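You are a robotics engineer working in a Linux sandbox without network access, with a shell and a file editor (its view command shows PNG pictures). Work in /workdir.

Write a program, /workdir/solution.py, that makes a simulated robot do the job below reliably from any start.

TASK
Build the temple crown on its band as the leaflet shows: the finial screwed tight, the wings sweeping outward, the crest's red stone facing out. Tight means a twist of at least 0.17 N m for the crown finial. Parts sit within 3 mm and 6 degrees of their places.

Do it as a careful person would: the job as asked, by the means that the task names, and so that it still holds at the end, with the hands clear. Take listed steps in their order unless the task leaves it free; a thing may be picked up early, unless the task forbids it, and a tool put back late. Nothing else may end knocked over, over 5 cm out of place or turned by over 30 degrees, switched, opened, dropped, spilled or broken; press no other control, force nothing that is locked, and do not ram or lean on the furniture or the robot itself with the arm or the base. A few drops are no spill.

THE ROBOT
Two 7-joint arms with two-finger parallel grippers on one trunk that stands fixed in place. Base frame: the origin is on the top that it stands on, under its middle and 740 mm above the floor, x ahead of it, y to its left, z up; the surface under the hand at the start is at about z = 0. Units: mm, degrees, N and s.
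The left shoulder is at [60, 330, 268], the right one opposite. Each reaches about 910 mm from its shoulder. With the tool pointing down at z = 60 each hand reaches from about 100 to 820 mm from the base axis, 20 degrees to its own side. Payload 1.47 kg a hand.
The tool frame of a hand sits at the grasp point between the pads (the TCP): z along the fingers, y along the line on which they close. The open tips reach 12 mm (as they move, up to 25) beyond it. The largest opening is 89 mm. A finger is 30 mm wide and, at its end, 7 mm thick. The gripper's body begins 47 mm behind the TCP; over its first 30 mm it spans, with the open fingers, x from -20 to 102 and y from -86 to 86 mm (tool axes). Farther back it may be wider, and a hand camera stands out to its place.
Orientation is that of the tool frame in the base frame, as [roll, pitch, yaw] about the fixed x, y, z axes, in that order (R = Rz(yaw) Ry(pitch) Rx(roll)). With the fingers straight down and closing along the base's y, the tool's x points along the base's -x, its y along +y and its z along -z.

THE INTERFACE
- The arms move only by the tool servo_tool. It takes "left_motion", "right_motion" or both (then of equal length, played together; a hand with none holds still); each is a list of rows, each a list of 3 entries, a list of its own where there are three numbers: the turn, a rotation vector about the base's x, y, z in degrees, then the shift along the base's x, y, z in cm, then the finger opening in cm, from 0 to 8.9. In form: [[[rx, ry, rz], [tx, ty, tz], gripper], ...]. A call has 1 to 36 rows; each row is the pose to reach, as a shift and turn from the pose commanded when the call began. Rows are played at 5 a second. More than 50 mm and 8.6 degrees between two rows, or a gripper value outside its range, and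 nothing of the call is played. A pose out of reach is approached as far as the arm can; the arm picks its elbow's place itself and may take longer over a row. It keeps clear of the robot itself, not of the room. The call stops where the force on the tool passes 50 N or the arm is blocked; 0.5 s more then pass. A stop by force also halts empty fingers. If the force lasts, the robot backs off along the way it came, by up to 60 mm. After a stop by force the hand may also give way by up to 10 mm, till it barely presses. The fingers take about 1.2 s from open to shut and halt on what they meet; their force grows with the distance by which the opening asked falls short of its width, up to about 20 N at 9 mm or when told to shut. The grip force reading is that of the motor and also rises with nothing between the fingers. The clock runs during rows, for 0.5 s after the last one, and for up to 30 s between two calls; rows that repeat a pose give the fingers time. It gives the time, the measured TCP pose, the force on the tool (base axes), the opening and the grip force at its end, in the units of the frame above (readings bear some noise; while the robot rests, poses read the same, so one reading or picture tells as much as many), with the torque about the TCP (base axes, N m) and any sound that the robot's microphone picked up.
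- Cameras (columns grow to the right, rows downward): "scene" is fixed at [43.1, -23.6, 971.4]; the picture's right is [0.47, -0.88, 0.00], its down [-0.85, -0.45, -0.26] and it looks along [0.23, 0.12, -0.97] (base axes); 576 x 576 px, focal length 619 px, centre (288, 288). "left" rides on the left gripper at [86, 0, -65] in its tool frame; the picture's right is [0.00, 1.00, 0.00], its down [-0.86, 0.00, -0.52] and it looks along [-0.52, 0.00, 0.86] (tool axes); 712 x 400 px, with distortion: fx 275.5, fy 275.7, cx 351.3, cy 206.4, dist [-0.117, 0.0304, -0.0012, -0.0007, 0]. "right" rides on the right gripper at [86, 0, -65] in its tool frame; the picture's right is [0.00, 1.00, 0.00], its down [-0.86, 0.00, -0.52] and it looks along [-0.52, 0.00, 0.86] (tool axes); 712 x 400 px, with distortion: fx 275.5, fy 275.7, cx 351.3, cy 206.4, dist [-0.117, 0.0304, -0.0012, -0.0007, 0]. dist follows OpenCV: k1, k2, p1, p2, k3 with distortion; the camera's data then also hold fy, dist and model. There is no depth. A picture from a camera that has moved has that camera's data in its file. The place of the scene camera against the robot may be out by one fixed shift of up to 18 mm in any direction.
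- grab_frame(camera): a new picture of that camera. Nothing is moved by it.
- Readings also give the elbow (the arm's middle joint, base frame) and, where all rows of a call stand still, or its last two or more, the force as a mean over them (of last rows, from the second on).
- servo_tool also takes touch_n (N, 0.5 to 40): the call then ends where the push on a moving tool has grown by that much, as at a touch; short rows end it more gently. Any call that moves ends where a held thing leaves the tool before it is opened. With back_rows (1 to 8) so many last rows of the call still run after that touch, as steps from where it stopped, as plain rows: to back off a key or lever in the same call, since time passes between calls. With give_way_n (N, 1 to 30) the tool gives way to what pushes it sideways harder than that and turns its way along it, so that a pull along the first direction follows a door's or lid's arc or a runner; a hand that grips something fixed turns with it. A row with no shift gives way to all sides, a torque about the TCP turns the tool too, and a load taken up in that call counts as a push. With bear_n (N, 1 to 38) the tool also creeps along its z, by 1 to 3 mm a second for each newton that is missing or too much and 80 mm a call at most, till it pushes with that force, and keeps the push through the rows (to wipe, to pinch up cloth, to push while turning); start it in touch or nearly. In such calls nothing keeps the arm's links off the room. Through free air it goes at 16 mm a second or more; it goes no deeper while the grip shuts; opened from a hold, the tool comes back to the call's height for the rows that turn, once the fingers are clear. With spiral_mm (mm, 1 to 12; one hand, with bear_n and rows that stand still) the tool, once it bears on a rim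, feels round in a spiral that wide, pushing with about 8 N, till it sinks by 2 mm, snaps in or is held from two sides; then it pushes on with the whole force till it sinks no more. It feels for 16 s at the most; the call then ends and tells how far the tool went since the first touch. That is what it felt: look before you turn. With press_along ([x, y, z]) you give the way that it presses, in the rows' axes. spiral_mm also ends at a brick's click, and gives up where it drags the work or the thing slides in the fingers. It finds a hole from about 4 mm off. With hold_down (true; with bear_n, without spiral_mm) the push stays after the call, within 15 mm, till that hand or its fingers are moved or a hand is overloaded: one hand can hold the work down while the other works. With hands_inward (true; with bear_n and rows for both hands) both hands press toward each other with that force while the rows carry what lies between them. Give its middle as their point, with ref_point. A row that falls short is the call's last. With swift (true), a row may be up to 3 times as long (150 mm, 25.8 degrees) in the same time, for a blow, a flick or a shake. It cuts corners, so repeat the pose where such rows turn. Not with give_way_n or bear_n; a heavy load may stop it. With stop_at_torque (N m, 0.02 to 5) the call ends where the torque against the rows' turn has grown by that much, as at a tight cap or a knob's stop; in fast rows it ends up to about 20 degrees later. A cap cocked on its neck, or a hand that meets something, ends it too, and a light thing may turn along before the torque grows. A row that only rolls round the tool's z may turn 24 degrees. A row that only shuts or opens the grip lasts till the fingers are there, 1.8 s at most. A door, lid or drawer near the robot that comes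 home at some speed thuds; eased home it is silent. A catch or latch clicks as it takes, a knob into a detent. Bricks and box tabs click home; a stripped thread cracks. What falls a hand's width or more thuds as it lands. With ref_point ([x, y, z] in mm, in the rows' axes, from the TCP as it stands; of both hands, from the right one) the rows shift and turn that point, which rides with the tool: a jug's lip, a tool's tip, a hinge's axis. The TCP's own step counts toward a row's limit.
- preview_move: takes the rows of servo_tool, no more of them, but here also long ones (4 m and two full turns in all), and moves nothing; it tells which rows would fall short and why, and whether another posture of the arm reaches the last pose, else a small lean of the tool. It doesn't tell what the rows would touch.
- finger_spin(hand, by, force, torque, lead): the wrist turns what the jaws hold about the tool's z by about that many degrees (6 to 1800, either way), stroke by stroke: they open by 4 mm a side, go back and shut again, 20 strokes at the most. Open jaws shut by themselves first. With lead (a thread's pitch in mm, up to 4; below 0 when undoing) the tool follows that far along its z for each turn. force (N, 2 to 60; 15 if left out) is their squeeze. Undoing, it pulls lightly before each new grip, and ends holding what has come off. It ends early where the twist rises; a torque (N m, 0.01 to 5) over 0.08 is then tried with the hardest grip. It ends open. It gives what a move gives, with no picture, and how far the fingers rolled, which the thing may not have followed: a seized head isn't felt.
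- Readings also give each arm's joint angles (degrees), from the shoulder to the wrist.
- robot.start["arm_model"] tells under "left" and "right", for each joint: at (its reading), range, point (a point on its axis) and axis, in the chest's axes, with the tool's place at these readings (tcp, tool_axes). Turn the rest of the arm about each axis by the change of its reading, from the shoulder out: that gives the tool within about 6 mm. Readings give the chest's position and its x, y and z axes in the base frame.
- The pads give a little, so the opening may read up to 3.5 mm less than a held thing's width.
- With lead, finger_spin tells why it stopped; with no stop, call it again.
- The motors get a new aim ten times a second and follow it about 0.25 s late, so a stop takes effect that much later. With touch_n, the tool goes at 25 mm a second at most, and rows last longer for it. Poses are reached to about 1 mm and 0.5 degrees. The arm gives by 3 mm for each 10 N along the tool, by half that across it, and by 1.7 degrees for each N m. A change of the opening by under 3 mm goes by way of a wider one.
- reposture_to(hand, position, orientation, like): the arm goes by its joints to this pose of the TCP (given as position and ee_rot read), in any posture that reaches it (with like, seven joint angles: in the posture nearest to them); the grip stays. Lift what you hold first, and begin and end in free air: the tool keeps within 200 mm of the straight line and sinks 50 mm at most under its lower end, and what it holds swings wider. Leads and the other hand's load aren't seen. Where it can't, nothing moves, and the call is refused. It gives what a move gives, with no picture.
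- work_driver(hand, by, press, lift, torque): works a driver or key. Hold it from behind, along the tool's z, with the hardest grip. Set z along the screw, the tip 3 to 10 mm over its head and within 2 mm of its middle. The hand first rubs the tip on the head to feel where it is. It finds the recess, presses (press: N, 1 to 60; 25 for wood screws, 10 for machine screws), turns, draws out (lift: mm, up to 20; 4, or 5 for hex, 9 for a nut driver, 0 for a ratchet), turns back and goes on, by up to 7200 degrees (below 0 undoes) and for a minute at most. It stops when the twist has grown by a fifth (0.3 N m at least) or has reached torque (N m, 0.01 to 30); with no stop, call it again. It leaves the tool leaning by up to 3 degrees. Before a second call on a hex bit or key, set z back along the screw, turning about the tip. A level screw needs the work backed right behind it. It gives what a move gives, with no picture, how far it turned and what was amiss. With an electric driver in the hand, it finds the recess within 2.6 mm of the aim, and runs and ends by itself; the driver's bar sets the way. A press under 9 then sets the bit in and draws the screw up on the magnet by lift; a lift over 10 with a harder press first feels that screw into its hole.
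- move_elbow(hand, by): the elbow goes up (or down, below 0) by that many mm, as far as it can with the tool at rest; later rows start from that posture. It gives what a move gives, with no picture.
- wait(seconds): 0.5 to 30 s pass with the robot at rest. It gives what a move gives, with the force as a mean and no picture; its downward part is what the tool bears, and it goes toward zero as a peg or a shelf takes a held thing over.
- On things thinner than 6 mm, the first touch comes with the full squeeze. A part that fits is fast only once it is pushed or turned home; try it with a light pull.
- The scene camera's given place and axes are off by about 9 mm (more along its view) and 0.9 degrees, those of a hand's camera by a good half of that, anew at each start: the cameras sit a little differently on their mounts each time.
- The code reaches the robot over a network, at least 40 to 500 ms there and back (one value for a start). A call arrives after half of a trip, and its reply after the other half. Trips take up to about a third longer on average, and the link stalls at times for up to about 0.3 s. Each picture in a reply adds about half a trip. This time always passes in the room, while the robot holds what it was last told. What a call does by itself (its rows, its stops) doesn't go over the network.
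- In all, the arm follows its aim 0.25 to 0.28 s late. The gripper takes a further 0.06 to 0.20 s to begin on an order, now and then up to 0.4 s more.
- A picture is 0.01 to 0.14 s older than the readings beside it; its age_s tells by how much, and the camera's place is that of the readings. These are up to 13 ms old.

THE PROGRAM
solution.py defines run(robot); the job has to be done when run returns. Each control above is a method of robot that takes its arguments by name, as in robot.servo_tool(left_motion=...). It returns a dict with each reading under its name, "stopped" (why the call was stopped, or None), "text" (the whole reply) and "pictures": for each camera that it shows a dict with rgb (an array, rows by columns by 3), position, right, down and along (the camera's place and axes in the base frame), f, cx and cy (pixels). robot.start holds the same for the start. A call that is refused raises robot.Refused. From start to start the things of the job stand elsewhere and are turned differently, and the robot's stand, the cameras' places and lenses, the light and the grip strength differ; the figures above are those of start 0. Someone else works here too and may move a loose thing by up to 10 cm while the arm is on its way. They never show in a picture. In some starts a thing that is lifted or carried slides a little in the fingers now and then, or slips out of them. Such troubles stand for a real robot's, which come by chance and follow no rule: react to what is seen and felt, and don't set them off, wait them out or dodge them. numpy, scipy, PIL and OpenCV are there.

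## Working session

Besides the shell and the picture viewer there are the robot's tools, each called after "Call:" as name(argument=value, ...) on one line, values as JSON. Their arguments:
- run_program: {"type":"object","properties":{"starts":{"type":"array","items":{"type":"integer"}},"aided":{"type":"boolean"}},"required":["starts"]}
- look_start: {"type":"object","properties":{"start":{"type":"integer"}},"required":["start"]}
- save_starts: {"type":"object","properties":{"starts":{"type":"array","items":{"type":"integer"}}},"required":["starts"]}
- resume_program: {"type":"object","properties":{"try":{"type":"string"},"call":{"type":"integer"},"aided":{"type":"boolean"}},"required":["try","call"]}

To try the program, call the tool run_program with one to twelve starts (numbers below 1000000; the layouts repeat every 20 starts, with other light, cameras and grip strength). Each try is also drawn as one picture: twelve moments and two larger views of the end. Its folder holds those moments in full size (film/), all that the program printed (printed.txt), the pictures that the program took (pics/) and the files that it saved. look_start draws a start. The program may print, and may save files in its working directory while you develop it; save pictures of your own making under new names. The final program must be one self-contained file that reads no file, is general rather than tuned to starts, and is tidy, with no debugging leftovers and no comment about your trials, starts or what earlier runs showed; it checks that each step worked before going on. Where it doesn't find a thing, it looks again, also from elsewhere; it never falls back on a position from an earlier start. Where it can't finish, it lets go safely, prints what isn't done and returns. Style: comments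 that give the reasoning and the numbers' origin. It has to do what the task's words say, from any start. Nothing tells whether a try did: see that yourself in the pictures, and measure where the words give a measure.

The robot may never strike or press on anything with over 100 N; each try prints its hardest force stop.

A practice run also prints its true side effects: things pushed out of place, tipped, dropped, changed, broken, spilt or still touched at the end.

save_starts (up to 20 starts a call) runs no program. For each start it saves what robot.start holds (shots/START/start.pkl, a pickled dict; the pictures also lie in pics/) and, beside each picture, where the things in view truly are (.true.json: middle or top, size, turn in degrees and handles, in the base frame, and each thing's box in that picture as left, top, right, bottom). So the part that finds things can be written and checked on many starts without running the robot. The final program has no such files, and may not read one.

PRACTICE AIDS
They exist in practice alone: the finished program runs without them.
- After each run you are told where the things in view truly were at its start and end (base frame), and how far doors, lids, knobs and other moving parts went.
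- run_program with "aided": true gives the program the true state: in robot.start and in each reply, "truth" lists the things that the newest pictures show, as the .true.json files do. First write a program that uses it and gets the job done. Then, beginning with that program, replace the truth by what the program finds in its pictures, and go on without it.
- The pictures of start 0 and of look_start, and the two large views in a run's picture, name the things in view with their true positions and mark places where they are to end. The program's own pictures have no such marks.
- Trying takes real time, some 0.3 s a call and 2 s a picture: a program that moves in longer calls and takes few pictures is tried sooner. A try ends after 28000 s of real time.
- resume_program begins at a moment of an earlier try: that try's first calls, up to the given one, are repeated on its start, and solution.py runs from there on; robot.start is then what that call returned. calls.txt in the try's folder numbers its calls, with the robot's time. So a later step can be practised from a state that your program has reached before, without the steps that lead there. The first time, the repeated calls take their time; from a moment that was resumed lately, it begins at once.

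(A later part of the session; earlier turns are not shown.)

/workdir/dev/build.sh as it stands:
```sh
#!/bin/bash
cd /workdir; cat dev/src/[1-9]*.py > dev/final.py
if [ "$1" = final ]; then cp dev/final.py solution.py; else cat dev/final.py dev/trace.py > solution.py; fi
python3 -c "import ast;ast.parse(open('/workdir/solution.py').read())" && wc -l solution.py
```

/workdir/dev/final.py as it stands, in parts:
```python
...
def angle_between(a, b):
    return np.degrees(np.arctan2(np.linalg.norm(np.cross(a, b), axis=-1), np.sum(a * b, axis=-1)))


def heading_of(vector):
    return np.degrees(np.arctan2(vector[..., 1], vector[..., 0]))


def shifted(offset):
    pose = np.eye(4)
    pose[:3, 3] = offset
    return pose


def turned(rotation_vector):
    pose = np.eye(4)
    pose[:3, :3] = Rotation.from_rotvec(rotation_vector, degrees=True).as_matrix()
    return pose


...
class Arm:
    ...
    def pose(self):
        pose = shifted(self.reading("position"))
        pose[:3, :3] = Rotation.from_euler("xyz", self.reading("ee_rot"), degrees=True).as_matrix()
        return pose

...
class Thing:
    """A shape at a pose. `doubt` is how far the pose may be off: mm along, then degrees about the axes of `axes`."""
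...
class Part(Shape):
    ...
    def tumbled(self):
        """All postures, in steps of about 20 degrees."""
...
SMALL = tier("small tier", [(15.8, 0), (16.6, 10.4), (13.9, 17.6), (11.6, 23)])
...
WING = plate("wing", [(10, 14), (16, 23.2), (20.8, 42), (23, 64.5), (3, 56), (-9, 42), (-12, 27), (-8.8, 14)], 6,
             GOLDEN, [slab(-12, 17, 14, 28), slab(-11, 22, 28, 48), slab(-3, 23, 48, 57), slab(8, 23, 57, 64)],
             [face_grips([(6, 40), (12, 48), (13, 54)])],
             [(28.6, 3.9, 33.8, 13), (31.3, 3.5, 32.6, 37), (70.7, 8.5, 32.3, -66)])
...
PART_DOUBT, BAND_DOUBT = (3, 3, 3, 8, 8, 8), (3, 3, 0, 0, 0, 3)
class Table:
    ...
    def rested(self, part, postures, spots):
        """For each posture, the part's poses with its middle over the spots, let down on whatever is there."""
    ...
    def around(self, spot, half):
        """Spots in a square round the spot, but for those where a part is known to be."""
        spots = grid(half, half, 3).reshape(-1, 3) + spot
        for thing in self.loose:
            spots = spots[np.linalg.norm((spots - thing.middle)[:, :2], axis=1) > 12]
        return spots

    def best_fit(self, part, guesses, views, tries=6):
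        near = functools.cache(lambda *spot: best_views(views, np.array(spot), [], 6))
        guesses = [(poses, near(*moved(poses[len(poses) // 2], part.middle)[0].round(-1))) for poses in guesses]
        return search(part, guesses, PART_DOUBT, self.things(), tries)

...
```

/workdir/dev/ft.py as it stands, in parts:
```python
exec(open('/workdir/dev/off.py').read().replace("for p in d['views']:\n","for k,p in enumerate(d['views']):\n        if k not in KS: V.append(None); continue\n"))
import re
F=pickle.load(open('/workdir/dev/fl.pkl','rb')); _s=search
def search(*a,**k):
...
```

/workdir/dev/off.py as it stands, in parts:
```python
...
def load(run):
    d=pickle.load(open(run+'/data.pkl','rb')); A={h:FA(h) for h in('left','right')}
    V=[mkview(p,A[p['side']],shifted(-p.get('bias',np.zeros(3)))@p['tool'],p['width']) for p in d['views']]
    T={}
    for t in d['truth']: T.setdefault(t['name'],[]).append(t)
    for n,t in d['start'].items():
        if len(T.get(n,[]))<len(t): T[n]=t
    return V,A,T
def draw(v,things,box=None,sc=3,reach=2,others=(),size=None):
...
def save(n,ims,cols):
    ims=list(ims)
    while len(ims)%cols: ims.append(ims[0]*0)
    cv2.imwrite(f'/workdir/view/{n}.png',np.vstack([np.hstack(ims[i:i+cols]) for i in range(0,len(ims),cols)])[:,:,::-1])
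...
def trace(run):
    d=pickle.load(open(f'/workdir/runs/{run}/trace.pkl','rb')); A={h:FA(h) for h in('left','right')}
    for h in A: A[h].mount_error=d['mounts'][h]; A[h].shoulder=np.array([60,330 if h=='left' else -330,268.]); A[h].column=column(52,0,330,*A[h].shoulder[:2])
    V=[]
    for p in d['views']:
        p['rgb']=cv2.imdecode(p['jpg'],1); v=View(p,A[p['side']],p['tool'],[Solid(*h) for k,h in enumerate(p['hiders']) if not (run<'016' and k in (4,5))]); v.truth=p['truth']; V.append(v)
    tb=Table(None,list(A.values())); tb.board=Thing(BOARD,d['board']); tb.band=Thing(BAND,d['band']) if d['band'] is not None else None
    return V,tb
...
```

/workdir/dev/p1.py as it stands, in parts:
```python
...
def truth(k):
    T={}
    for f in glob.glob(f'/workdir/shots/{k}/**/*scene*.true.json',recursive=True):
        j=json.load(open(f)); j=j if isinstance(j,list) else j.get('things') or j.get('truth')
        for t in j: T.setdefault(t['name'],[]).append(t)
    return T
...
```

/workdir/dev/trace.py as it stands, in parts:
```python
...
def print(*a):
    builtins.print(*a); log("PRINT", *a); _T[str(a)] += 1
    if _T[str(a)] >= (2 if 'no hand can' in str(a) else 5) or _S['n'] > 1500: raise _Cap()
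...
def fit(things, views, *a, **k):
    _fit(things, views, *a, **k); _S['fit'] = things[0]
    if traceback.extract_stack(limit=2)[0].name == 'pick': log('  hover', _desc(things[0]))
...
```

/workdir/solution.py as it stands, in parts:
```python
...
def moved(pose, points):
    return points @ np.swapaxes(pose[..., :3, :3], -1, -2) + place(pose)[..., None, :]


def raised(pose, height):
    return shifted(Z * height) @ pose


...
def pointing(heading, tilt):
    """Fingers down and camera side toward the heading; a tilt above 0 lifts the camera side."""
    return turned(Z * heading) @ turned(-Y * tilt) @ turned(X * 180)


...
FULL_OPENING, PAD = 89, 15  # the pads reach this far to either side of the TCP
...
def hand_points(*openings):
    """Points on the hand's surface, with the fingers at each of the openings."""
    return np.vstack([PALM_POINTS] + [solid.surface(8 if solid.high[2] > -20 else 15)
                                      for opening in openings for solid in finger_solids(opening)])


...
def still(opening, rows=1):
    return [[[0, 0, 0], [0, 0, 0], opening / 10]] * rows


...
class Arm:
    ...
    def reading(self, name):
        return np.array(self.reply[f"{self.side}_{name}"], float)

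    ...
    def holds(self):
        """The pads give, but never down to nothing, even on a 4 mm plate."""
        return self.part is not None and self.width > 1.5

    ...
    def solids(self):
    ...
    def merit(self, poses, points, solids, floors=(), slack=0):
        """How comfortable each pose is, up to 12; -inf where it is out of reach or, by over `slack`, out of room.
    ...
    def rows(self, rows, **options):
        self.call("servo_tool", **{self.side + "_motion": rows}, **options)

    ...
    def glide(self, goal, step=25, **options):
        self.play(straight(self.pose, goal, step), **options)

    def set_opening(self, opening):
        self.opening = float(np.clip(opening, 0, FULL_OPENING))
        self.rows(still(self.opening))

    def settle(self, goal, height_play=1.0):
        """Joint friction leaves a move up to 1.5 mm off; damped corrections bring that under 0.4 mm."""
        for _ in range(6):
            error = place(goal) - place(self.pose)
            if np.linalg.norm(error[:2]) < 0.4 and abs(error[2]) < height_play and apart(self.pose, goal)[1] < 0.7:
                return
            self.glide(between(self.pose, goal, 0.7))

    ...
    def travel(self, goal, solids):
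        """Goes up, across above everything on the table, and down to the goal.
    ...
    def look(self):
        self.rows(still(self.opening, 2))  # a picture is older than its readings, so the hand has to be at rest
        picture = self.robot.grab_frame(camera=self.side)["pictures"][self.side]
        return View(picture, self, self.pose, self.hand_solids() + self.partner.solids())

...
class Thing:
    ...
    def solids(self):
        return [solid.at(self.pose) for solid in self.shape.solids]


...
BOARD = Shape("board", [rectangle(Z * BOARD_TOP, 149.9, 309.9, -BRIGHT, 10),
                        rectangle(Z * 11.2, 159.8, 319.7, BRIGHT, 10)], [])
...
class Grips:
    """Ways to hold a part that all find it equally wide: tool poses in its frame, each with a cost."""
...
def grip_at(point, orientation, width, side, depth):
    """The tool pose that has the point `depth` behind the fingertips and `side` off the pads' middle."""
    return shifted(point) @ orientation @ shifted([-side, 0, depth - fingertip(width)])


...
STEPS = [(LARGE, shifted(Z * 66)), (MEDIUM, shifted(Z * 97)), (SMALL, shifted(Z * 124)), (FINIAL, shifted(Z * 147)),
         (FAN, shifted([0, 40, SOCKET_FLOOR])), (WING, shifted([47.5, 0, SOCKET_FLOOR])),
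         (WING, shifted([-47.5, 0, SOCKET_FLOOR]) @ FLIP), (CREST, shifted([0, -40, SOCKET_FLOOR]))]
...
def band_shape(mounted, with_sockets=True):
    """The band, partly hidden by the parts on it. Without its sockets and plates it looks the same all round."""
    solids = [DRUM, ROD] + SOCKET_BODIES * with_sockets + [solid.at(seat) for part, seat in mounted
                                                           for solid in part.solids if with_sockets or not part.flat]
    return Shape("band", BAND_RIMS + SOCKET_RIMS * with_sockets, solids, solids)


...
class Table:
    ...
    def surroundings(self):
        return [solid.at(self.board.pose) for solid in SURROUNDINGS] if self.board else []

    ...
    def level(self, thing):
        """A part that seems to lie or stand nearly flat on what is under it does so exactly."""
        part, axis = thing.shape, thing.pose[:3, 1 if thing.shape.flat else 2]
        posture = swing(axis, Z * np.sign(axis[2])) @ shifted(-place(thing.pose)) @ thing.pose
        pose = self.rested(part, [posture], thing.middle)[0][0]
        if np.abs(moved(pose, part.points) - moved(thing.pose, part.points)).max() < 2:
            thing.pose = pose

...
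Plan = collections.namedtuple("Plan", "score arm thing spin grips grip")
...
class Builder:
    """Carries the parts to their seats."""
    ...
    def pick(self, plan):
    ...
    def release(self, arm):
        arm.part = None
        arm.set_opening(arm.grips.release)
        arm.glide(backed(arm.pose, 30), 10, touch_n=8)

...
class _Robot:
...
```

```bash
cd /workdir && W=250 dev/lg 024_start11 | grep -v 'PRINT\|find_parts\|at seat None\|route 2\|no view' | head -120
```

```text
 80   114   18 band [ 166.9 -111.9   85. ] tilt 0 yaw -105 sup 0.75 | err [-0.1  0.1 -0. ] true tilt 0 yaw -105.0 board [319.9 -49.8   0. ] 0.85 [array([-1.3, -1.1, -1.7, -0.5, -0.9,  0.4]), array([ 4.2, -0.6,  4. , -0.6,  0.2, -0.6])]
 94   167   64 PLAN large tier right 19.6 w58 grip [-3.   0.  28.3] z [0.64, -0.0, -0.77] x [0.77, 0.0, 0.64] tool [ 347.7 -124.9   40.3] heading -41 [ 56.   8.  -2. 148. -60.  47. 146.]
 99   176   64   hover large tier [ 350.  -126.9   27.5] tilt 0 yaw -161 sup 0.00 | err [-42.   76.1  -0.5] true tilt 0 yaw 4.0
 99   176   64 TROUBLE in pick the large tier is no longer where it was
161   268   75 PLAN large tier left 19.5 w58 grip [-3.   0.  28.3] z [0.64, -0.0, -0.77] x [0.77, 0.0, 0.64] tool [ 394.4 -200.7   40.3] heading -134 [  40.   45.    8.   90.   44.   53. -118.]
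166   278   75   hover large tier [ 392.4 -202.9   27.5] tilt 0 yaw -164 sup 0.86 | err [ 0.4  0.1 -0.5] true tilt 0 yaw 4.0
183   296   75   picked w 58.0 27.1 view 29
194   313   76   held views [30, 31] w 58.0 kept sup 0.67 foot moved [-0.1  0.  -0.3] turn [ 0.  -0.1  0. ] large tier [329.5  59.8 245.4] tilt 0 yaw -90 sup 0.67 | err [-0.5 -0.2  0.4] true tilt 0 yaw 48.0
202   329   76     servo_tool left {'touch_n': 7} [ 167.2 -109.6   94.1] w 58.0 F [-1.2, 1.0, 0.2] | stopped in row 23 (left hand): the force on the tool changed by as much as was asked; the commanded pose now lies on the row's line, as far along as 
202   329   76   inserted off [-0.8 -1.1 -0.2] F [-1.2  1.   0.2] [  93.    3.  -13.  143.  127.    9. -134.]
217   349   77   at seat ('large tier [ 167.  -112.5   81.8] tilt 0 yaw -105 sup 0.71 | err [-0.   0.5 -0.2] true tilt 0 yaw 47.0', 'off', array([0.7, 0.1, 0.3]))
221   355   78 PLAN medium tier right 20.4 w46 grip [-2.8  0.  28.8] z [-0.26, -0.0, -0.97] x [0.97, 0.0, -0.26] tool [121.9  44.1  28.8] heading 45 [ 76.  13.   1. 136.  11.  44.  23.]
226   365   78   hover medium tier [123.8  45.7  13.5] tilt 0 yaw -60 sup 0.82 | err [-0.2 -0.3 -0.5] true tilt 0 yaw -126.0
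241   380   78   picked w 45.4 26.8 view 35
254   400   79   held views [36, 37] w 44.8 kept sup 0.52 foot moved [0.1 0.1 0.2] turn [0.1 0.1 0.1] medium tier [330.  -60.6 242.4] tilt 1 yaw -91 sup 0.53 | err [ 0.  -0.6  0.4] true tilt 1 yaw 94.0
265   416   79     servo_tool right {'touch_n': 7} [ 166.1 -114.2  126.9] w 44.4 F [-0.2, 0.0, 0.9] | stopped in row 14 (right hand): the force on the tool changed by as much as was asked; the commanded pose now lies on the row's line, as far along a
265   416   79   inserted off [0.7 0.1 0.7] F [-0.2  0.   0.9] [ 60. -25.   3. 157.   2.  63.   1.]
283   437   80   at seat ('medium tier [ 167.  -112.5  110.7] tilt 0 yaw -105 sup 0.78 | err [-0.   0.5 -0.3] true tilt 0 yaw -119.0', 'off', array([0.5, 0.1, 0.2]))
287   443   81 PLAN small tier right 20.3 w33 grip [-3.6  0.  30. ] z [-0.26, -0.0, -0.97] x [0.97, 0.0, -0.26] tool [174.1 175.7  42. ] heading -45 [ 70.  22.   4. 124.  24.  29.  98.]
292   452   81   hover small tier [176.7 173.3  23.5] tilt 0 yaw -75 sup 0.75 | err [-0.3  0.3 -0.5] true tilt 0 yaw -9.0
302   463   81   picked w 32.4 27.8 view 42
315   483   82   held views [43, 44] w 31.9 kept sup 0.56 foot moved [0.  0.1 0.4] turn [ 0.  -0.1  0. ] small tier [330.3 -60.6 241.8] tilt 0 yaw -90 sup 0.58 | err [ 0.3  0.4 -0.2] true tilt 0 yaw -58.0
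328   497   82     servo_tool right {'touch_n': 4} [ 165.6 -115.6  189.4] w 31.2 F [0.2, 0.1, -0.5] | stopped in row 4 (right hand): the force on the tool changed by as much as was asked; the commanded pose now lies on the row's line, as far along as
329   501   82     servo_tool right {'bear_n': 8, 'spiral_mm': 3, 'press_along': [0, 0, -1]} [ 165.8 -116.1  155.3] w 31.2 F [0.1, -0.7, 1.1] | the right tool went since the first touch: [-0.1, -0.7, -33.1] / stopped in row 2 (right hand): it sank an
330   502   82     servo_tool right {'touch_n': 7} [ 165.9 -115.6  155.3] w 31.2 F [-0.2, 0.3, -0.3] | stopped in row 2 (right hand): the force on the tool changed by as much as was asked; the commanded pose now lies on the row's line, as far along a
330   502   82   inserted off [-0.1 -0.3  0.5] F [-0.2  0.3 -0.3] [ 63. -28.   3. 154.  -2.  69.  -9.]
348   525   83   at seat ('small tier [ 166.9 -111.3  135.5] tilt 0 yaw -105 sup 0.70 | err [-0.1 -0.3 -0.5] true tilt 0 yaw 105.0', 'off', array([-0.5, -0.2,  0. ]))
352   531   84 PLAN finial right 21.5 w24 grip [ 1.2  0.  31.6] z [-0.5, -0.0, -0.87] x [0.87, 0.0, -0.5] tool [397.5 239.6  43.6] heading -87 [ 47.  40.  12. 102.  36.  18. 110.]
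357   541   84   hover finial [398.  241.9  33. ] tilt 0 yaw -42 sup 0.80 | err [-0.   0.9 -0. ] true tilt 0 yaw -104.0
366   552   84   picked w 23.8 27.3 view 49
377   569   85   held views [50, 51] w 23.8 kept sup 0.40 foot moved [ 1.4  0.2 -1.1] turn [ 0.2 -0.5  0.1] finial [329.9 -61.4 251.2] tilt 0 yaw -90 sup 0.56 | err [-0.1  0.6  1.2] true tilt 2 yaw -107.0
384   577   85     servo_tool right {'touch_n': 4} [ 166.  -111.4  189. ] w 23.8 F [-0.3, -1.0, -0.8] | stopped in row 4 (right hand): the force on the tool changed by as much as was asked; the commanded pose now lies on the row's line, as far along 
385   583   85     servo_tool right {'bear_n': 8, 'spiral_mm': 3, 'press_along': [0, 0, -1]} [ 166.  -112.   185.2] w 23.8 F [-0.5, 0.6, -0.4] | the right tool went since the first touch: [0.0, -0.3, -0.4] / stopped in row 2 (right hand): it sank and
385   583   85   inserted off [ 0.1 -0.2  0.1] F [-0.5  0.6 -0.4] [ 40. -32.   1. 155.  26.  76.  45.]
404   603   86   at seat ('finial [ 166.8 -111.9  174.5] tilt 0 yaw -105 sup 0.75 | err [-0.2  0.1  0.5] true tilt 0 yaw -33.0', 'off', array([ 0.1, -0. ,  6.5]))
419   689   86     finger_spin right {'by': 1800, 'force': 15, 'torque': 0.25, 'lead': 1.5} [ 166.9 -111.9  178.3] w 37.2 F [-0.2, 0.6, 0.0] | fingers rolled: 1120.0 / strokes: 7
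420   750   86     finger_spin right {'by': 1800, 'force': 15, 'torque': 0.25, 'lead': 1.5} [ 166.4 -111.7  175.3] w 37.2 F [-0.7, 0.5, 0.6] | fingers rolled: 900.0 / strokes: 6
421   775   86     finger_spin right {'by': 1800, 'force': 15, 'torque': 0.25, 'lead': 1.5} [ 166.7 -111.5  174.7] w 36.9 F [-0.6, -0.2, -0.2] | fingers rolled: 134.0 / strokes: 3 / stopped: the twist at the wrist rose to the torque asked for
440   795   87   at seat ('finial [ 166.8 -111.6  168.3] tilt 0 yaw -105 sup 0.77 | err [-0.2  0.4  0.3] true tilt 0 yaw -55.0', 'off', array([-0.3, -0.2,  0.3]))
444   802   89 PLAN fan right 22.5 w82 grip [ 0.  -1.7 57.7] z [-0.0, 0.34, -0.94] x [0.0, -0.94, -0.34] tool [ 356.7 -249.8   70.5] heading 0 [ 13.   1.   0. 144.   5.  56.   9.]
448   809   89   hover fan [ 354.7 -250.1   59.7] tilt 0 yaw 90 sup 0.81 | err [-0.3 -0.1 -0.3] true tilt 0 yaw -90.0
457   820   89   picked w 81.4 27.4 view 60
467   838   91   held views [61, 62] w 81.4 kept sup 0.19 foot moved [ 0.2 -0.2 -0.1] turn [ 0.2  0.2 -0. ] fan [330.2 -59.8 276.8] tilt 0 yaw -0 sup 0.67 | err [ 0.2  0.2 -0.2] true tilt 1 yaw 180.0
475   849   91     servo_tool right {'touch_n': 7} [ 207.6 -122.5  104.8] w 81.4 F [-0.1, -0.5, 0.2] | stopped in row 3 (right hand): the force on the tool changed by as much as was asked; the commanded pose now lies on the row's line, as far along a
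475   849   91   inserted off [0.2 0.2 0.3] F [-0.1 -0.5  0.2] [ 43. -22.  -1. 160.  20.  55.  44.]
493   868   92   at seat ('fan [ 204.2 -127.7   99.1] tilt 84 yaw -103 sup 0.79 | err [-1.8 -5.7  5.1] true tilt 0 yaw -105.0', 'off', array([52.2,  0.3, 47.3]))
493   868   92 TROUBLE in step the fan is not at its place
550   946   95   at seat ('fan [ 205.8 -121.9   93.7] tilt 1 yaw -105 sup 0.80 | err [-0.2  0.1 -0.3] true tilt 0 yaw -105.0', 'off', array([-0. ,  0.1, -0.3]))
554   952   99 PLAN wing right 14.6 w4 grip [ 6.  -0.  68.6] z [0.0, 0.0, -1.0] x [-1.0, 0.0, 0.0] tool [ 275.2 -205.7   81.9] heading 90 [ 30. -30.  -0. 171.   1.  39. -62.]
559   963   99   hover wing [ 274.9 -204.9   45.3] tilt 1 yaw -90 sup 0.95 | err [-0.1  0.1 -0.7] true tilt 0 yaw -90.0
571   976   99   picked w 3.7 25.2 view 78
581   994  100   held views [79] w 3.7 kept sup 0.75 foot moved [-0.3  0.   0.1] turn [-0.  -0.3  0. ] wing [335.8 -59.7 261.8] tilt 0 yaw -0 sup 0.75 | err [-0.2  0.3 -0.2] true tilt 0 yaw 0.0
594  1008  100     servo_tool right {'touch_n': 7} [ 153.3 -163.5  115.8] w 3.7 F [-0.1, 0.2, 0.5] | stopped in row 3 (right hand): the force on the tool changed by as much as was asked; the commanded pose now lies on the row's line, as far along as 
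594  1008  100   inserted off [0.7 0.7 0.3] F [-0.1  0.2  0.5] [ 59. -59.   2. 179.   2.  60. -16.]
613  1031  101   at seat ('wing [ 153.4 -162.3   79.2] tilt 0 yaw -105 sup 0.92 | err [-0.6 -0.3 -0.8] true tilt 0 yaw -105.0', 'off', array([-0.9,  0. ,  0.2]))
617  1037  103 PLAN wing right 19.8 w4 grip [19.3  0.  60.6] z [-0.5, -0.0, -0.87] x [0.87, 0.0, -0.5] tool [ 275.1 -318.9   73.8] heading -90 [-18. -26.  -4. 172.  34.  52.  43.]
621  1044  103   hover wing [ 275.  -305.5   45.3] tilt 0 yaw -90 sup 0.64 | err [-0.  -0.5 -0.7] true tilt 0 yaw -90.0
633  1057  103   picked w 3.5 25.6 view 84
636  1062  103     reposture_to right {} [ 390.7 -240.8  258.9] w 0.0 F [-0.6, -0.8, -0.3] | stopped (right hand): the held thing left the tool; the commanded pose is now the measured one
636  1062  103 TROUBLE in travel the right arm was stopped on its way: stopped (right hand): the held thing left the tool; the commanded pose is now the measured one
698  1150  111   changed spots [array([ 355.8, -278.6,   22. ]), array([ 285.3, -311.7,   22. ]), array([ 222.8, -433.1,   22. ])]
717  1174  132   tumbled [96, 97, 98, 99] wing [ 358.  -278.6   22. ] tilt 109 yaw 136 sup 0.82 | err [0.  0.4 1. ] true tilt 107 yaw 135.0
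720  1198  133 PLAN none wing
720  1198  141 PLAN none wing
720  1198  162 PLAN wing right 10.1 w71 grip [ 13.5 -19.   30.1] z [0.24, 0.97, -0.11] x [0.88, -0.26, -0.39] tool [ 354.2 -281.4   42.1] heading 114 [ -16.    6.    1.  151.   50.   55. -166.]
724  1233  162   hover wing [ 358.2 -278.8   22. ] tilt 109 yaw 136 sup 0.81 | err [0.2 0.2 1. ] true tilt 107 yaw 135.0
737  1246  162     servo_tool right {} [ 359.4 -285.    47.5] w 31.2 F [3.1, -4.6, 14.1] | stopped in row 1 (right hand): the held thing left the tool; the commanded pose is now the measured one
739  1250  162 TROUBLE in pick the fingers did not close properly on the wing
799  1335  170   changed spots [array([ 352.9, -288.3,   22. ]), array([ 230.6, -432.5,   22. ])]
818  1358  191   tumbled [112, 113, 114, 115] wing [ 355.5 -290.2   21.6] tilt 109 yaw 180 sup 0.81 | err [-0.5 -0.2  0.6] true tilt 107 yaw 180.0
821  1382  191 PLAN none wing
821  1382  198 PLAN none wing
821  1382  220 PLAN wing right 15.8 w29 grip [  3.1 -25.3  30.1] z [-0.06, 0.97, -0.25] x [-0.22, -0.26, -0.94] tool [ 361.8 -296.8   45.4] heading 69 [ -12.    1.    0.  153.   45.   48. -123.]
825  1418  220   hover wing [ 355.3 -290.6   21.6] tilt 109 yaw -180 sup 0.73 | err [-0.7 -0.6  0.6] true tilt 107 yaw 180.0
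840  1433  221   picked w 30.1 28.2 view 116
852  1450  221   held views [117, 118] w 30.1 kept sup 0.70 foot moved [0.  0.1 0.1] turn [-1.3  0.1  0. ] wing [327.5 -72.8 257.2] tilt 90 yaw -167 sup 0.72 | err [-0.5  0.2  0.2] true tilt 88 yaw -167.0
855  1460  222     servo_tool right {'touch_n': 4} [240.1  66.5  40.2] w 30.1 F [-0.4, -0.7, 1.5] | stopped in row 13 (right hand): the force on the tool changed by as much as was asked; the commanded pose now lies on the row's line, as far along as 
857  1463  222 TROUBLE in step the wing had to be put down for a new grip
921  1556  229   changed spots [array([237.,  68.,  22.]), array([ 352.7, -289.7,   22. ]), array([ 223.5, -438.8,   22. ])]
941  1581  256   tumbled [130, 131, 132, 133] wing [240.1  69.9  14.8] tilt 89 yaw 60 sup 0.59 | err [ 0.1 -0.1  0.8] true tilt 90 yaw 60.0
945  1613  257 PLAN none wing
945  1613  270 PLAN wing right 9.1 w29 grip [  3.9 -27.7  33.9] z [-0.11, 0.87, -0.49] x [0.19, 0.5, 0.84] tool [237.7  69.4  41.7] heading 137 [ 80.  23.  -3. 122. -30.  56. -38.]
950  1636  270   hover wing [240.6  69.8  14. ] tilt 90 yaw 59 sup 0.74 | err [ 0.6 -0.2  0. ] true tilt 90 yaw 60.0
960  1647  270 TROUBLE in pick the wing did not come up with the hand
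961  1648  270     servo_tool left {} [229.9 769.7 290. ] w 88.7 F [0.4, 0.1, -0.5] | stopped in row 1 (right hand): the held thing left the tool; the commanded pose is now the measured one
1022  1737  280   changed spots []
1041  1761  305   tumbled [146, 147, 148, 149] wing [ 473.4 -318.5   15.9] tilt 76 yaw -28 sup 0.42 | err [ 319.4 -156.5  -64.1] true tilt 0 yaw -105.0
1044  1789  306 PLAN none wing
1044  1789  318 PLAN none wing
1044  1789  341 PLAN none wing
1044  1789  341 TROUBLE in detour no hand can get the wing to its place
1102  1900  349   changed spots [array([ 226.7, -429.7,   22. ])]
1121  1924  368   tumbled [161, 162, 163, 164] wing [ 247.5 -404.4   45.9] tilt 13 yaw 2 sup 0.12 | err [  93.5 -242.4  -34.1] true tilt 0 yaw -105.0
1141  1969  388   tumbled [165, 166, 167, 168] wing [ 468.6 -313.1   25.1] tilt 93 yaw -3 sup 0.34 | err [ 314.6 -151.1  -54.9] true tilt 0 yaw -105.0
1154  2005  389 TROUBLE in step the wing is not to be seen
1212  2084  396   changed spots []
1231  2107  418   tumbled [182, 183, 184, 185] wing [ 430.6 -370.4   26. ] tilt 92 yaw 92 sup 0.35 | err [ 276.6 -208.4  -54. ] true tilt 0 yaw -105.0
1233  2132  419 TROUBLE in step the wing is not to be seen
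1291  2215  427   changed spots [array([ 227.1, -429.1,   22. ])]
1310  2239  452   tumbled [197, 198, 199, 200] wing [ 230.6 -403.8   45.3] tilt 11 yaw -5 sup 0.14 | err [  76.6 -241.8  -34.7] true tilt 0 yaw -105.0
1324  2282  453 TROUBLE in step the wing is not to be seen
1383  2364  463   changed spots [array([ 224.9, -431.6,   22. ])]
1402  2389  488   tumbled [214, 215, 216, 217] wing [ 204.3 -419.7   45.4] tilt 9 yaw -131 sup 0.07 | err [  50.3 -257.7  -34.6] true tilt 0 yaw -105.0
1416  2433  489 TROUBLE in step the wing is not to be seen
1475  2518  499   changed spots [array([ 224.2, -432.3,   22. ])]
1494  2542  522   tumbled [231, 232, 233, 234] wing [ 203.  -417.2   45.1] tilt 11 yaw -109 sup 0.07 | err [  49.  -255.2  -34.9] true tilt 0 yaw -105.0
1514  2590  546   tumbled [235, 236, 237, 238] wing [ 415.2 -370.3   26. ] tilt 92 yaw 92 sup 0.36 | err [ 261.2 -208.3  -54. ] true tilt 0 yaw -105.0
1516  2618  546 TROUBLE in step the wing is not to be seen
1516  2618  547 END
```

```bash
cd /workdir && sed -n 944,963p runs/024_start11/calls.txt | cut -c1-200; cat > dev/ld.py <<'EOF'
exec(open('/workdir/dev/off.py').read().replace("for p in d['views']:\n","for k,p in enumerate(d['views']):\n        if k not in KS: V.append(None); continue\n"))
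def views(run,ks):
    global KS; KS=list(ks); V,tb=trace(run); return [V[k] for k in KS],tb
def tumble(tb,part,spot,near): return tb.best_fit(part,tb.rested(part,part.tumbled(),tb.around(np.array([*spot,25.]),24)),near,60)
EOF
cat > /tmp/a.py <<'EOF'
exec(open('/workdir/dev/ld.py').read())
ims=[]
V,tb=views('024_start11',range(130,135)); t=tumble(tb,WING,(237,68),V[:4]); print(t.support,t.pose); pickle.dump(t.pose,open('/workdir/dev/w.pkl','wb'))
ims+=[draw(v,[t],(t.middle,42),size=400,sc=5) for v in V]
V,tb=views('024_start0',list(range(140,145))); t=tumble(tb,SMALL,(343,208),V[:4]); print(t.support,t.pose)
ims+=[draw(v,[t],(t.middle,28),size=400,sc=6) for v in V]
save('a',ims,5)
EOF
python3 /tmp/a.py
```

```text
944 1613.1 s reposture_to
945 1613.2 s grab_frame
946 1630.3 s reposture_to
947 1633.8 s reposture_to
948 1635.4 s servo_tool
949 1636.4 s servo_tool
950 1636.4 s grab_frame
951 1637.9 s servo_tool
952 1638.8 s servo_tool
953 1640.1 s servo_tool
954 1640.9 s servo_tool
955 1641.7 s servo_tool
956 1642.4 s servo_tool
957 1643.2 s servo_tool
958 1644.0 s servo_tool
959 1645.3 s servo_tool
960 1646.9 s servo_tool
961 1647.7 s servo_tool
962 1649.2 s servo_tool
963 1652.3 s reposture_to
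0.5933150087951137 [[  0.5   -0.02  -0.87 265.02]
 [  0.87   0.01   0.5   49.09]
 [ -0.    -1.     0.03  14.  ]
 [  0.     0.     0.     1.  ]]
0.46972857649019645 [[  0.51   0.01  -0.86 349.53]
 [ -0.01  -1.    -0.01 210.98]
 [ -0.86   0.01  -0.51  34.55]
 [  0.     0.     0.     1.  ]]
```

View /workdir/view/a.png

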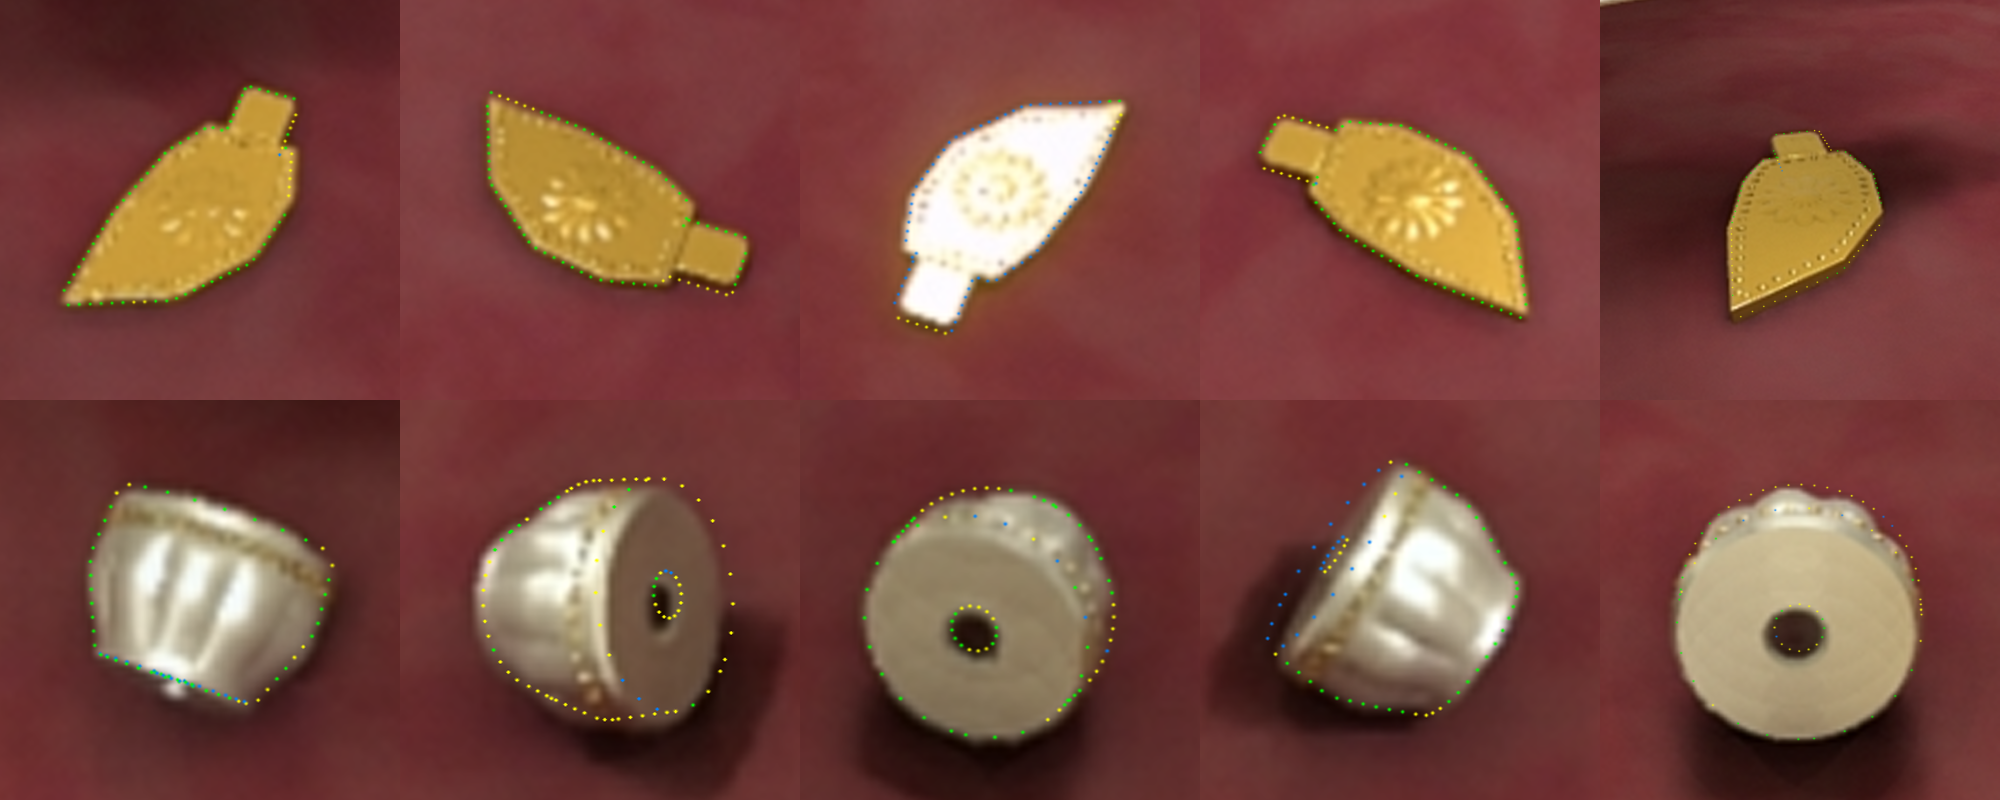

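```bash
cd /workdir && cat > /tmp/a.py <<'EOF'
exec(open('/workdir/dev/ld.py').read())
sets=[(48,(404,-54)),(66,(343,208)),(85,(343,208)),(104,(343,208)),(122,(407,-53)),(140,(343,208)),(158,(409,-53))]
V,tb=views('024_start0',[k+i for k,_ in sets for i in range(4)])
pickle.dump([({k:x for k,x in v.picture.items() if k!='jpg'},v.arm.mount_error,v.tool,v.picture['hiders']) for v in V],open('/tmp/tv.pkl','wb'))
for n,(k,spot) in enumerate(sets):
    near=V[4*n:4*n+4]; tr=near[0].truth['small crown tier'][0]
    t=tumble(tb,SMALL,spot,near); s='%.2f %s %.0f'%(t.support,t.middle-tr['centre'],angle_between(t.pose[:3,2],Z))
    for R in [(3,2,1.5),(6,4,3,2,1.5)]:
        u=Thing(SMALL,t.pose,PART_DOUBT); fit([u],near,R); s+=' | %.2f %s %.0f'%(u.support,u.middle-tr['centre'],angle_between(u.pose[:3,2],Z))
    P=shifted(tr['centre'])@turned(Z*heading_of(t.pose[:3,2]))@turned(Y*114)@shifted(-SMALL.middle)
    u=Thing(SMALL,P,PART_DOUBT); fit([u],near,(3,2,1.5)); s+=' | true %.2f %s %.0f'%(u.support,u.middle-tr['centre'],angle_between(u.pose[:3,2],Z))
    print(s)
    if n==5:
        u=Thing(SMALL,P); save('a',[draw(v,[u],(t.middle,24),size=480,sc=8) for v in near],4)
EOF
python3 /tmp/a.py
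```

```text
0.52 [-0.1  -0.04  1.05] 110 | 0.59 [0.16 0.11 0.54] 114 | 0.62 [0.24 0.05 0.32] 115 | true 0.60 [0.2  0.06 0.28] 115
0.42 [1.74 0.71 2.22] 118 | 0.53 [1.29 0.57 1.35] 118 | 0.56 [0.81 0.38 0.89] 118 | true 0.58 [0.18 0.24 0.25] 115
0.40 [-0.56  0.61  2.  ] 106 | 0.52 [0.07 0.28 1.08] 113 | 0.58 [0.22 0.46 0.42] 115 | true 0.58 [0.02 0.24 0.13] 115
0.43 [-0.39  0.49  1.96] 106 | 0.55 [0.15 0.25 1.11] 113 | 0.61 [0.22 0.28 0.56] 116 | true 0.61 [0.03 0.15 0.3 ] 115
0.57 [-0.03  0.31  1.06] 109 | 0.63 [0.23 0.33 0.59] 114 | 0.65 [0.28 0.31 0.52] 115 | true 0.65 [0.27 0.28 0.45] 115
0.47 [0.67 0.85 1.65] 121 | 0.54 [0.6  0.71 0.99] 120 | 0.58 [0.24 0.59 0.52] 118 | true 0.60 [-0.19  0.37  0.22] 115
0.59 [-0.06 -0.07  0.88] 111 | 0.65 [ 0.01 -0.11  0.51] 114 | 0.65 [ 0.02 -0.14  0.44] 115 | true 0.65 [ 0.03 -0.09  0.39] 115
```

View /workdir/view/a.png

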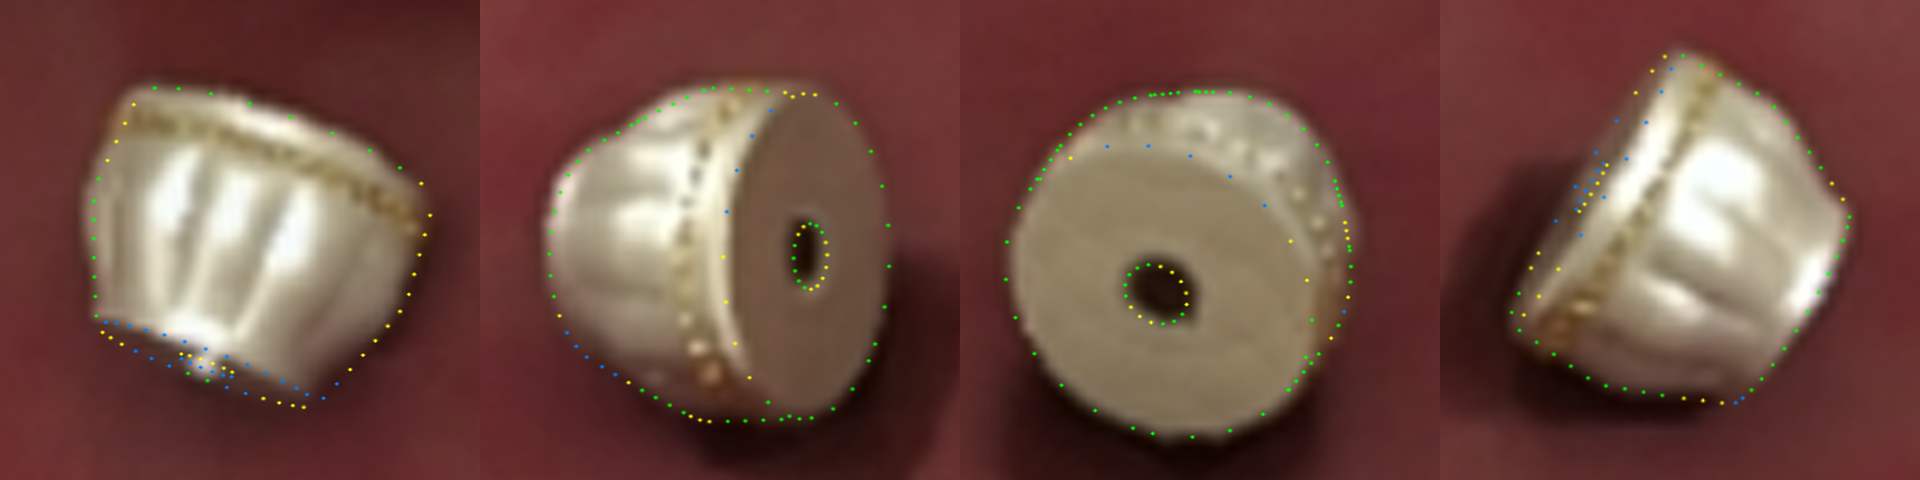

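```bash
cd /workdir && cat > dev/mkstate.py <<'EOF'
# usage: mkstate.py run  -> dev/state.pkl
import pickle,sys
d=pickle.load(open(f'/workdir/runs/{sys.argv[1]}/trace.pkl','rb')); pickle.dump({k:d[k] for k in('mounts','band','board')},open('/workdir/dev/state.pkl','wb')); print({k:d[k].round(1).tolist() for k in('band','board')})
EOF
python3 dev/mkstate.py 024_start11
python3 - <<'EOF'
import pickle,numpy as np
s=pickle.load(open('/workdir/dev/state.pkl','rb')); w=pickle.load(open('/workdir/dev/w.pkl','rb'))
open('/workdir/dev/state.txt','w').write('STATE=%r\nW=%r\n'%({'mounts':{k:v.tolist() for k,v in s['mounts'].items()},'band':s['band'].tolist(),'board':s['board'].tolist()},w.tolist()))
EOF
cat > dev/x5.py <<'EOF'
def run(robot):
    robot=_Robot(robot); b=Builder(robot); tb=b.table
    for a in b.arms: a.mount_error=np.array(STATE['mounts'][a.side])
    tb.board=Thing(BOARD,np.array(STATE['board'])); tb.mounted=STEPS[:6]; tb.band=Thing(band_shape(tb.mounted),np.array(STATE['band']))
    arm=b.arms[1]; t=Thing(WING,np.array(W)); tb.level(t)
    # touch heights
    for tilt in (0,15,30,45,60,-15,-30):
        tool=shifted([330,-30,50])@pointing(60,tilt)
        arm.travel(raised(tool,40),tb.surroundings()) if tilt==0 else arm.glide(raised(tool,20))
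        arm.set_opening(32); arm.settle(tool)
        low=lambda: moved(arm.pose,hand_points(arm.width))[:,2].min()-12
        arm.glide(raised(arm.pose,-low()+2),5); arm.glide(raised(arm.pose,-8),.5,touch_n=2)
        builtins.print('tilt',tilt,'gap at touch %.2f'%low(),arm.reading('contact_force'),arm.width)
        arm.glide(raised(arm.pose,20))
    for ch,tilt,dip in [(0,90,2.5),(0,75,2.5),(0,60,2.5),(0,50,2.5),(0,35,2.5),(0,35,3.5),(0,35,4.5)]:
        width,x,z,skew=[(28.6, 3.9, 33.8, 13), (31.3, 3.5, 32.6, 37)][ch]
        P=[]
        for heading in (90,-90):
            along_tip = min(dip / np.cos(np.radians(tilt)), 2 * PAD); depth = (dip - along_tip / 2 * np.cos(np.radians(tilt))) / np.sin(np.radians(tilt))
            for sign in (1,-1): P.append(grip_at([x, 0, z], turned(Y * skew) @ pointing(heading, sign * tilt), width, sign * (PAD - along_tip / 2), depth))
        P=np.array(P); T=t.pose@P; m=arm.merit(T,hand_points(width),tb.solids(),[]); m[T[:,2,2]>-.3]=-np.inf; m[T[:,2,3]<20]=-np.inf; k=np.argmax(m)
        G=Grips(width,[(P[k],0)],margin=6); tb.loose=[t]
        try:
            b.pick(Plan(0,arm,t,np.eye(4),G,P[k])); ok='held'
        except Trouble as e: ok=str(e)
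        builtins.print(ch,tilt,dip,'m',m[k].round(),'x',T[k][:3,0].round(2),ok,arm.width,_S['truth']['crown wing'][-1]['centre'])
        if arm.holds():
            v=arm.look(); arm.rows(still(0,10)); builtins.print('   ',arm.width,[(q['centre'],q.get('tilt')) for q in _S['truth']['crown wing']])
            arm.glide(raised(arm.pose,-24),4,touch_n=4)
        arm.grips=G; b.release(arm); v=arm.look(); t=Thing(WING,t.pose,(4,4,.1,.1,.1,10)); fit([t],[v],(10,8,6,4,3,2,1.5))
EOF
dev/build.sh >/dev/null; cat dev/state.txt dev/x5.py >> solution.py
```

```text
{'band': [[-0.3, 1.0, 0.0, 167.0], [-1.0, -0.3, -0.0, -111.9], [0.0, -0.0, 1.0, -0.0], [0.0, 0.0, 0.0, 1.0]], 'board': [[1.0, -0.0, 0.0, 319.9], [0.0, 1.0, -0.0, -49.8], [-0.0, 0.0, 1.0, 0.0], [0.0, 0.0, 0.0, 1.0]]}
```

Call:
resume_program(try="024_start11", call=945, aided=true)

```text
start 11: the program ran to its end; ended at 1742 s after 128 calls; force stops 0; side effects: none; picture: runs/025_start11/film.png
truly, at the start (base frame, mm): bedded crown band middle [167.0, -112.0, 85.0], turned -105.0 degrees; large crown tier middle [350.0, -127.0, 28.0], turned 7.0 degrees; medium crown tier middle [124.0, 46.0, 14.0], turned -126.0 degrees; small crown tier middle [177.0, 173.0, 24.0], turned -9.0 degrees; round crown fan middle [355.0, -250.0, 60.0], turned -90.0 degrees; leaf crest middle [195.0, -250.0, 48.0], turned -90.0 degrees; crown wing middle [275.0, -205.0, 46.0], turned -90.0 degrees; crown wing middle [275.0, -305.0, 46.0], turned -90.0 degrees; crown finial middle [398.0, 241.0, 33.0], turned -104.0 degrees; red work board middle [320.0, -50.0, 13.0], turned -90.0 degrees; crown leaflet middle [608.0, -37.0, 133.0], turned -88.0 degrees; folded blue t-shirt middle [346.0, -536.0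, 29.0], turned -89.0 degrees; folded blue t-shirt middle [359.0, -534.0, 9.0], turned -91.0 degrees
truly, at the end (base frame, mm): bedded crown band middle [167.0, -112.0, 85.0], turned -105.0 degrees; large crown tier middle [167.0, -112.0, 81.0], turned 46.0 degrees; medium crown tier middle [168.0, -111.0, 110.0], turned -118.0 degrees; small crown tier middle [167.0, -111.0, 135.0], turned 105.0 degrees; round crown fan middle [206.0, -123.0, 94.0], turned -105.0 degrees; leaf crest middle [195.0, -250.0, 48.0], turned -90.0 degrees; crown wing middle [153.0, -163.0, 80.0], turned -105.0 degrees; crown wing middle [36.0, -656.0, 13.0], turned -27.0 degrees; crown finial middle [167.0, -112.0, 168.0], turned -55.0 degrees; wooden cloth tray middle [355.0, 595.0, 10.0], turned 0.0 degrees; red work board middle [320.0, -50.0, 13.0], turned -90.0 degrees; blue work t-shirt middle [299.0, 391.0, 50.0]
tilt 0 gap at touch 0.05 [0.7 0.3 0.2] 32.3
tilt 15 gap at touch 0.24 [-0.5 -0.7  0.3] 32.3
tilt 30 gap at touch 0.25 [ 0.2 -0.5  0.2] 32.3
tilt 45 gap at touch 0.05 [-0.1  0.2 -0.3] 32.3
tilt 60 gap at touch 0.19 [-0.3  0.2  1. ] 32.3
tilt -15 gap at touch 0.30 [ 0.2  0.3 -0.1] 32.3
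tilt -30 gap at touch 0.22 [0.5 0.8 1.5] 32.3
0 90 2.5 m 12.0 x [-0.7  0.7  0. ] the wing is no longer where it was 32.3 [36.0, -656.0, 13.0]
0 75 2.5 m -inf x [-0.7  0.7 -0.3] the wing is no longer where it was 37.2 [36.0, -656.0, 13.0]
0 60 2.5 m -inf x [-0.6  0.6 -0.5] the wing is no longer where it was 37.2 [36.0, -656.0, 13.0]
0 50 2.5 m -inf x [-0.6  0.5 -0.6] the wing is no longer where it was 37.2 [36.0, -656.0, 13.0]
0 35 2.5 m -inf x [-0.4  0.4 -0.8] the right arm cannot reach its goal 37.2 [36.0, -656.0, 13.0]
0 35 3.5 m -inf x [-0.4  0.4 -0.8] the right arm cannot reach its goal 37.2 [36.0, -656.0, 13.0]
0 35 4.5 m -inf x [-0.4  0.4 -0.8] the right arm cannot reach its goal 37.2 [36.0, -656.0, 13.0]
```

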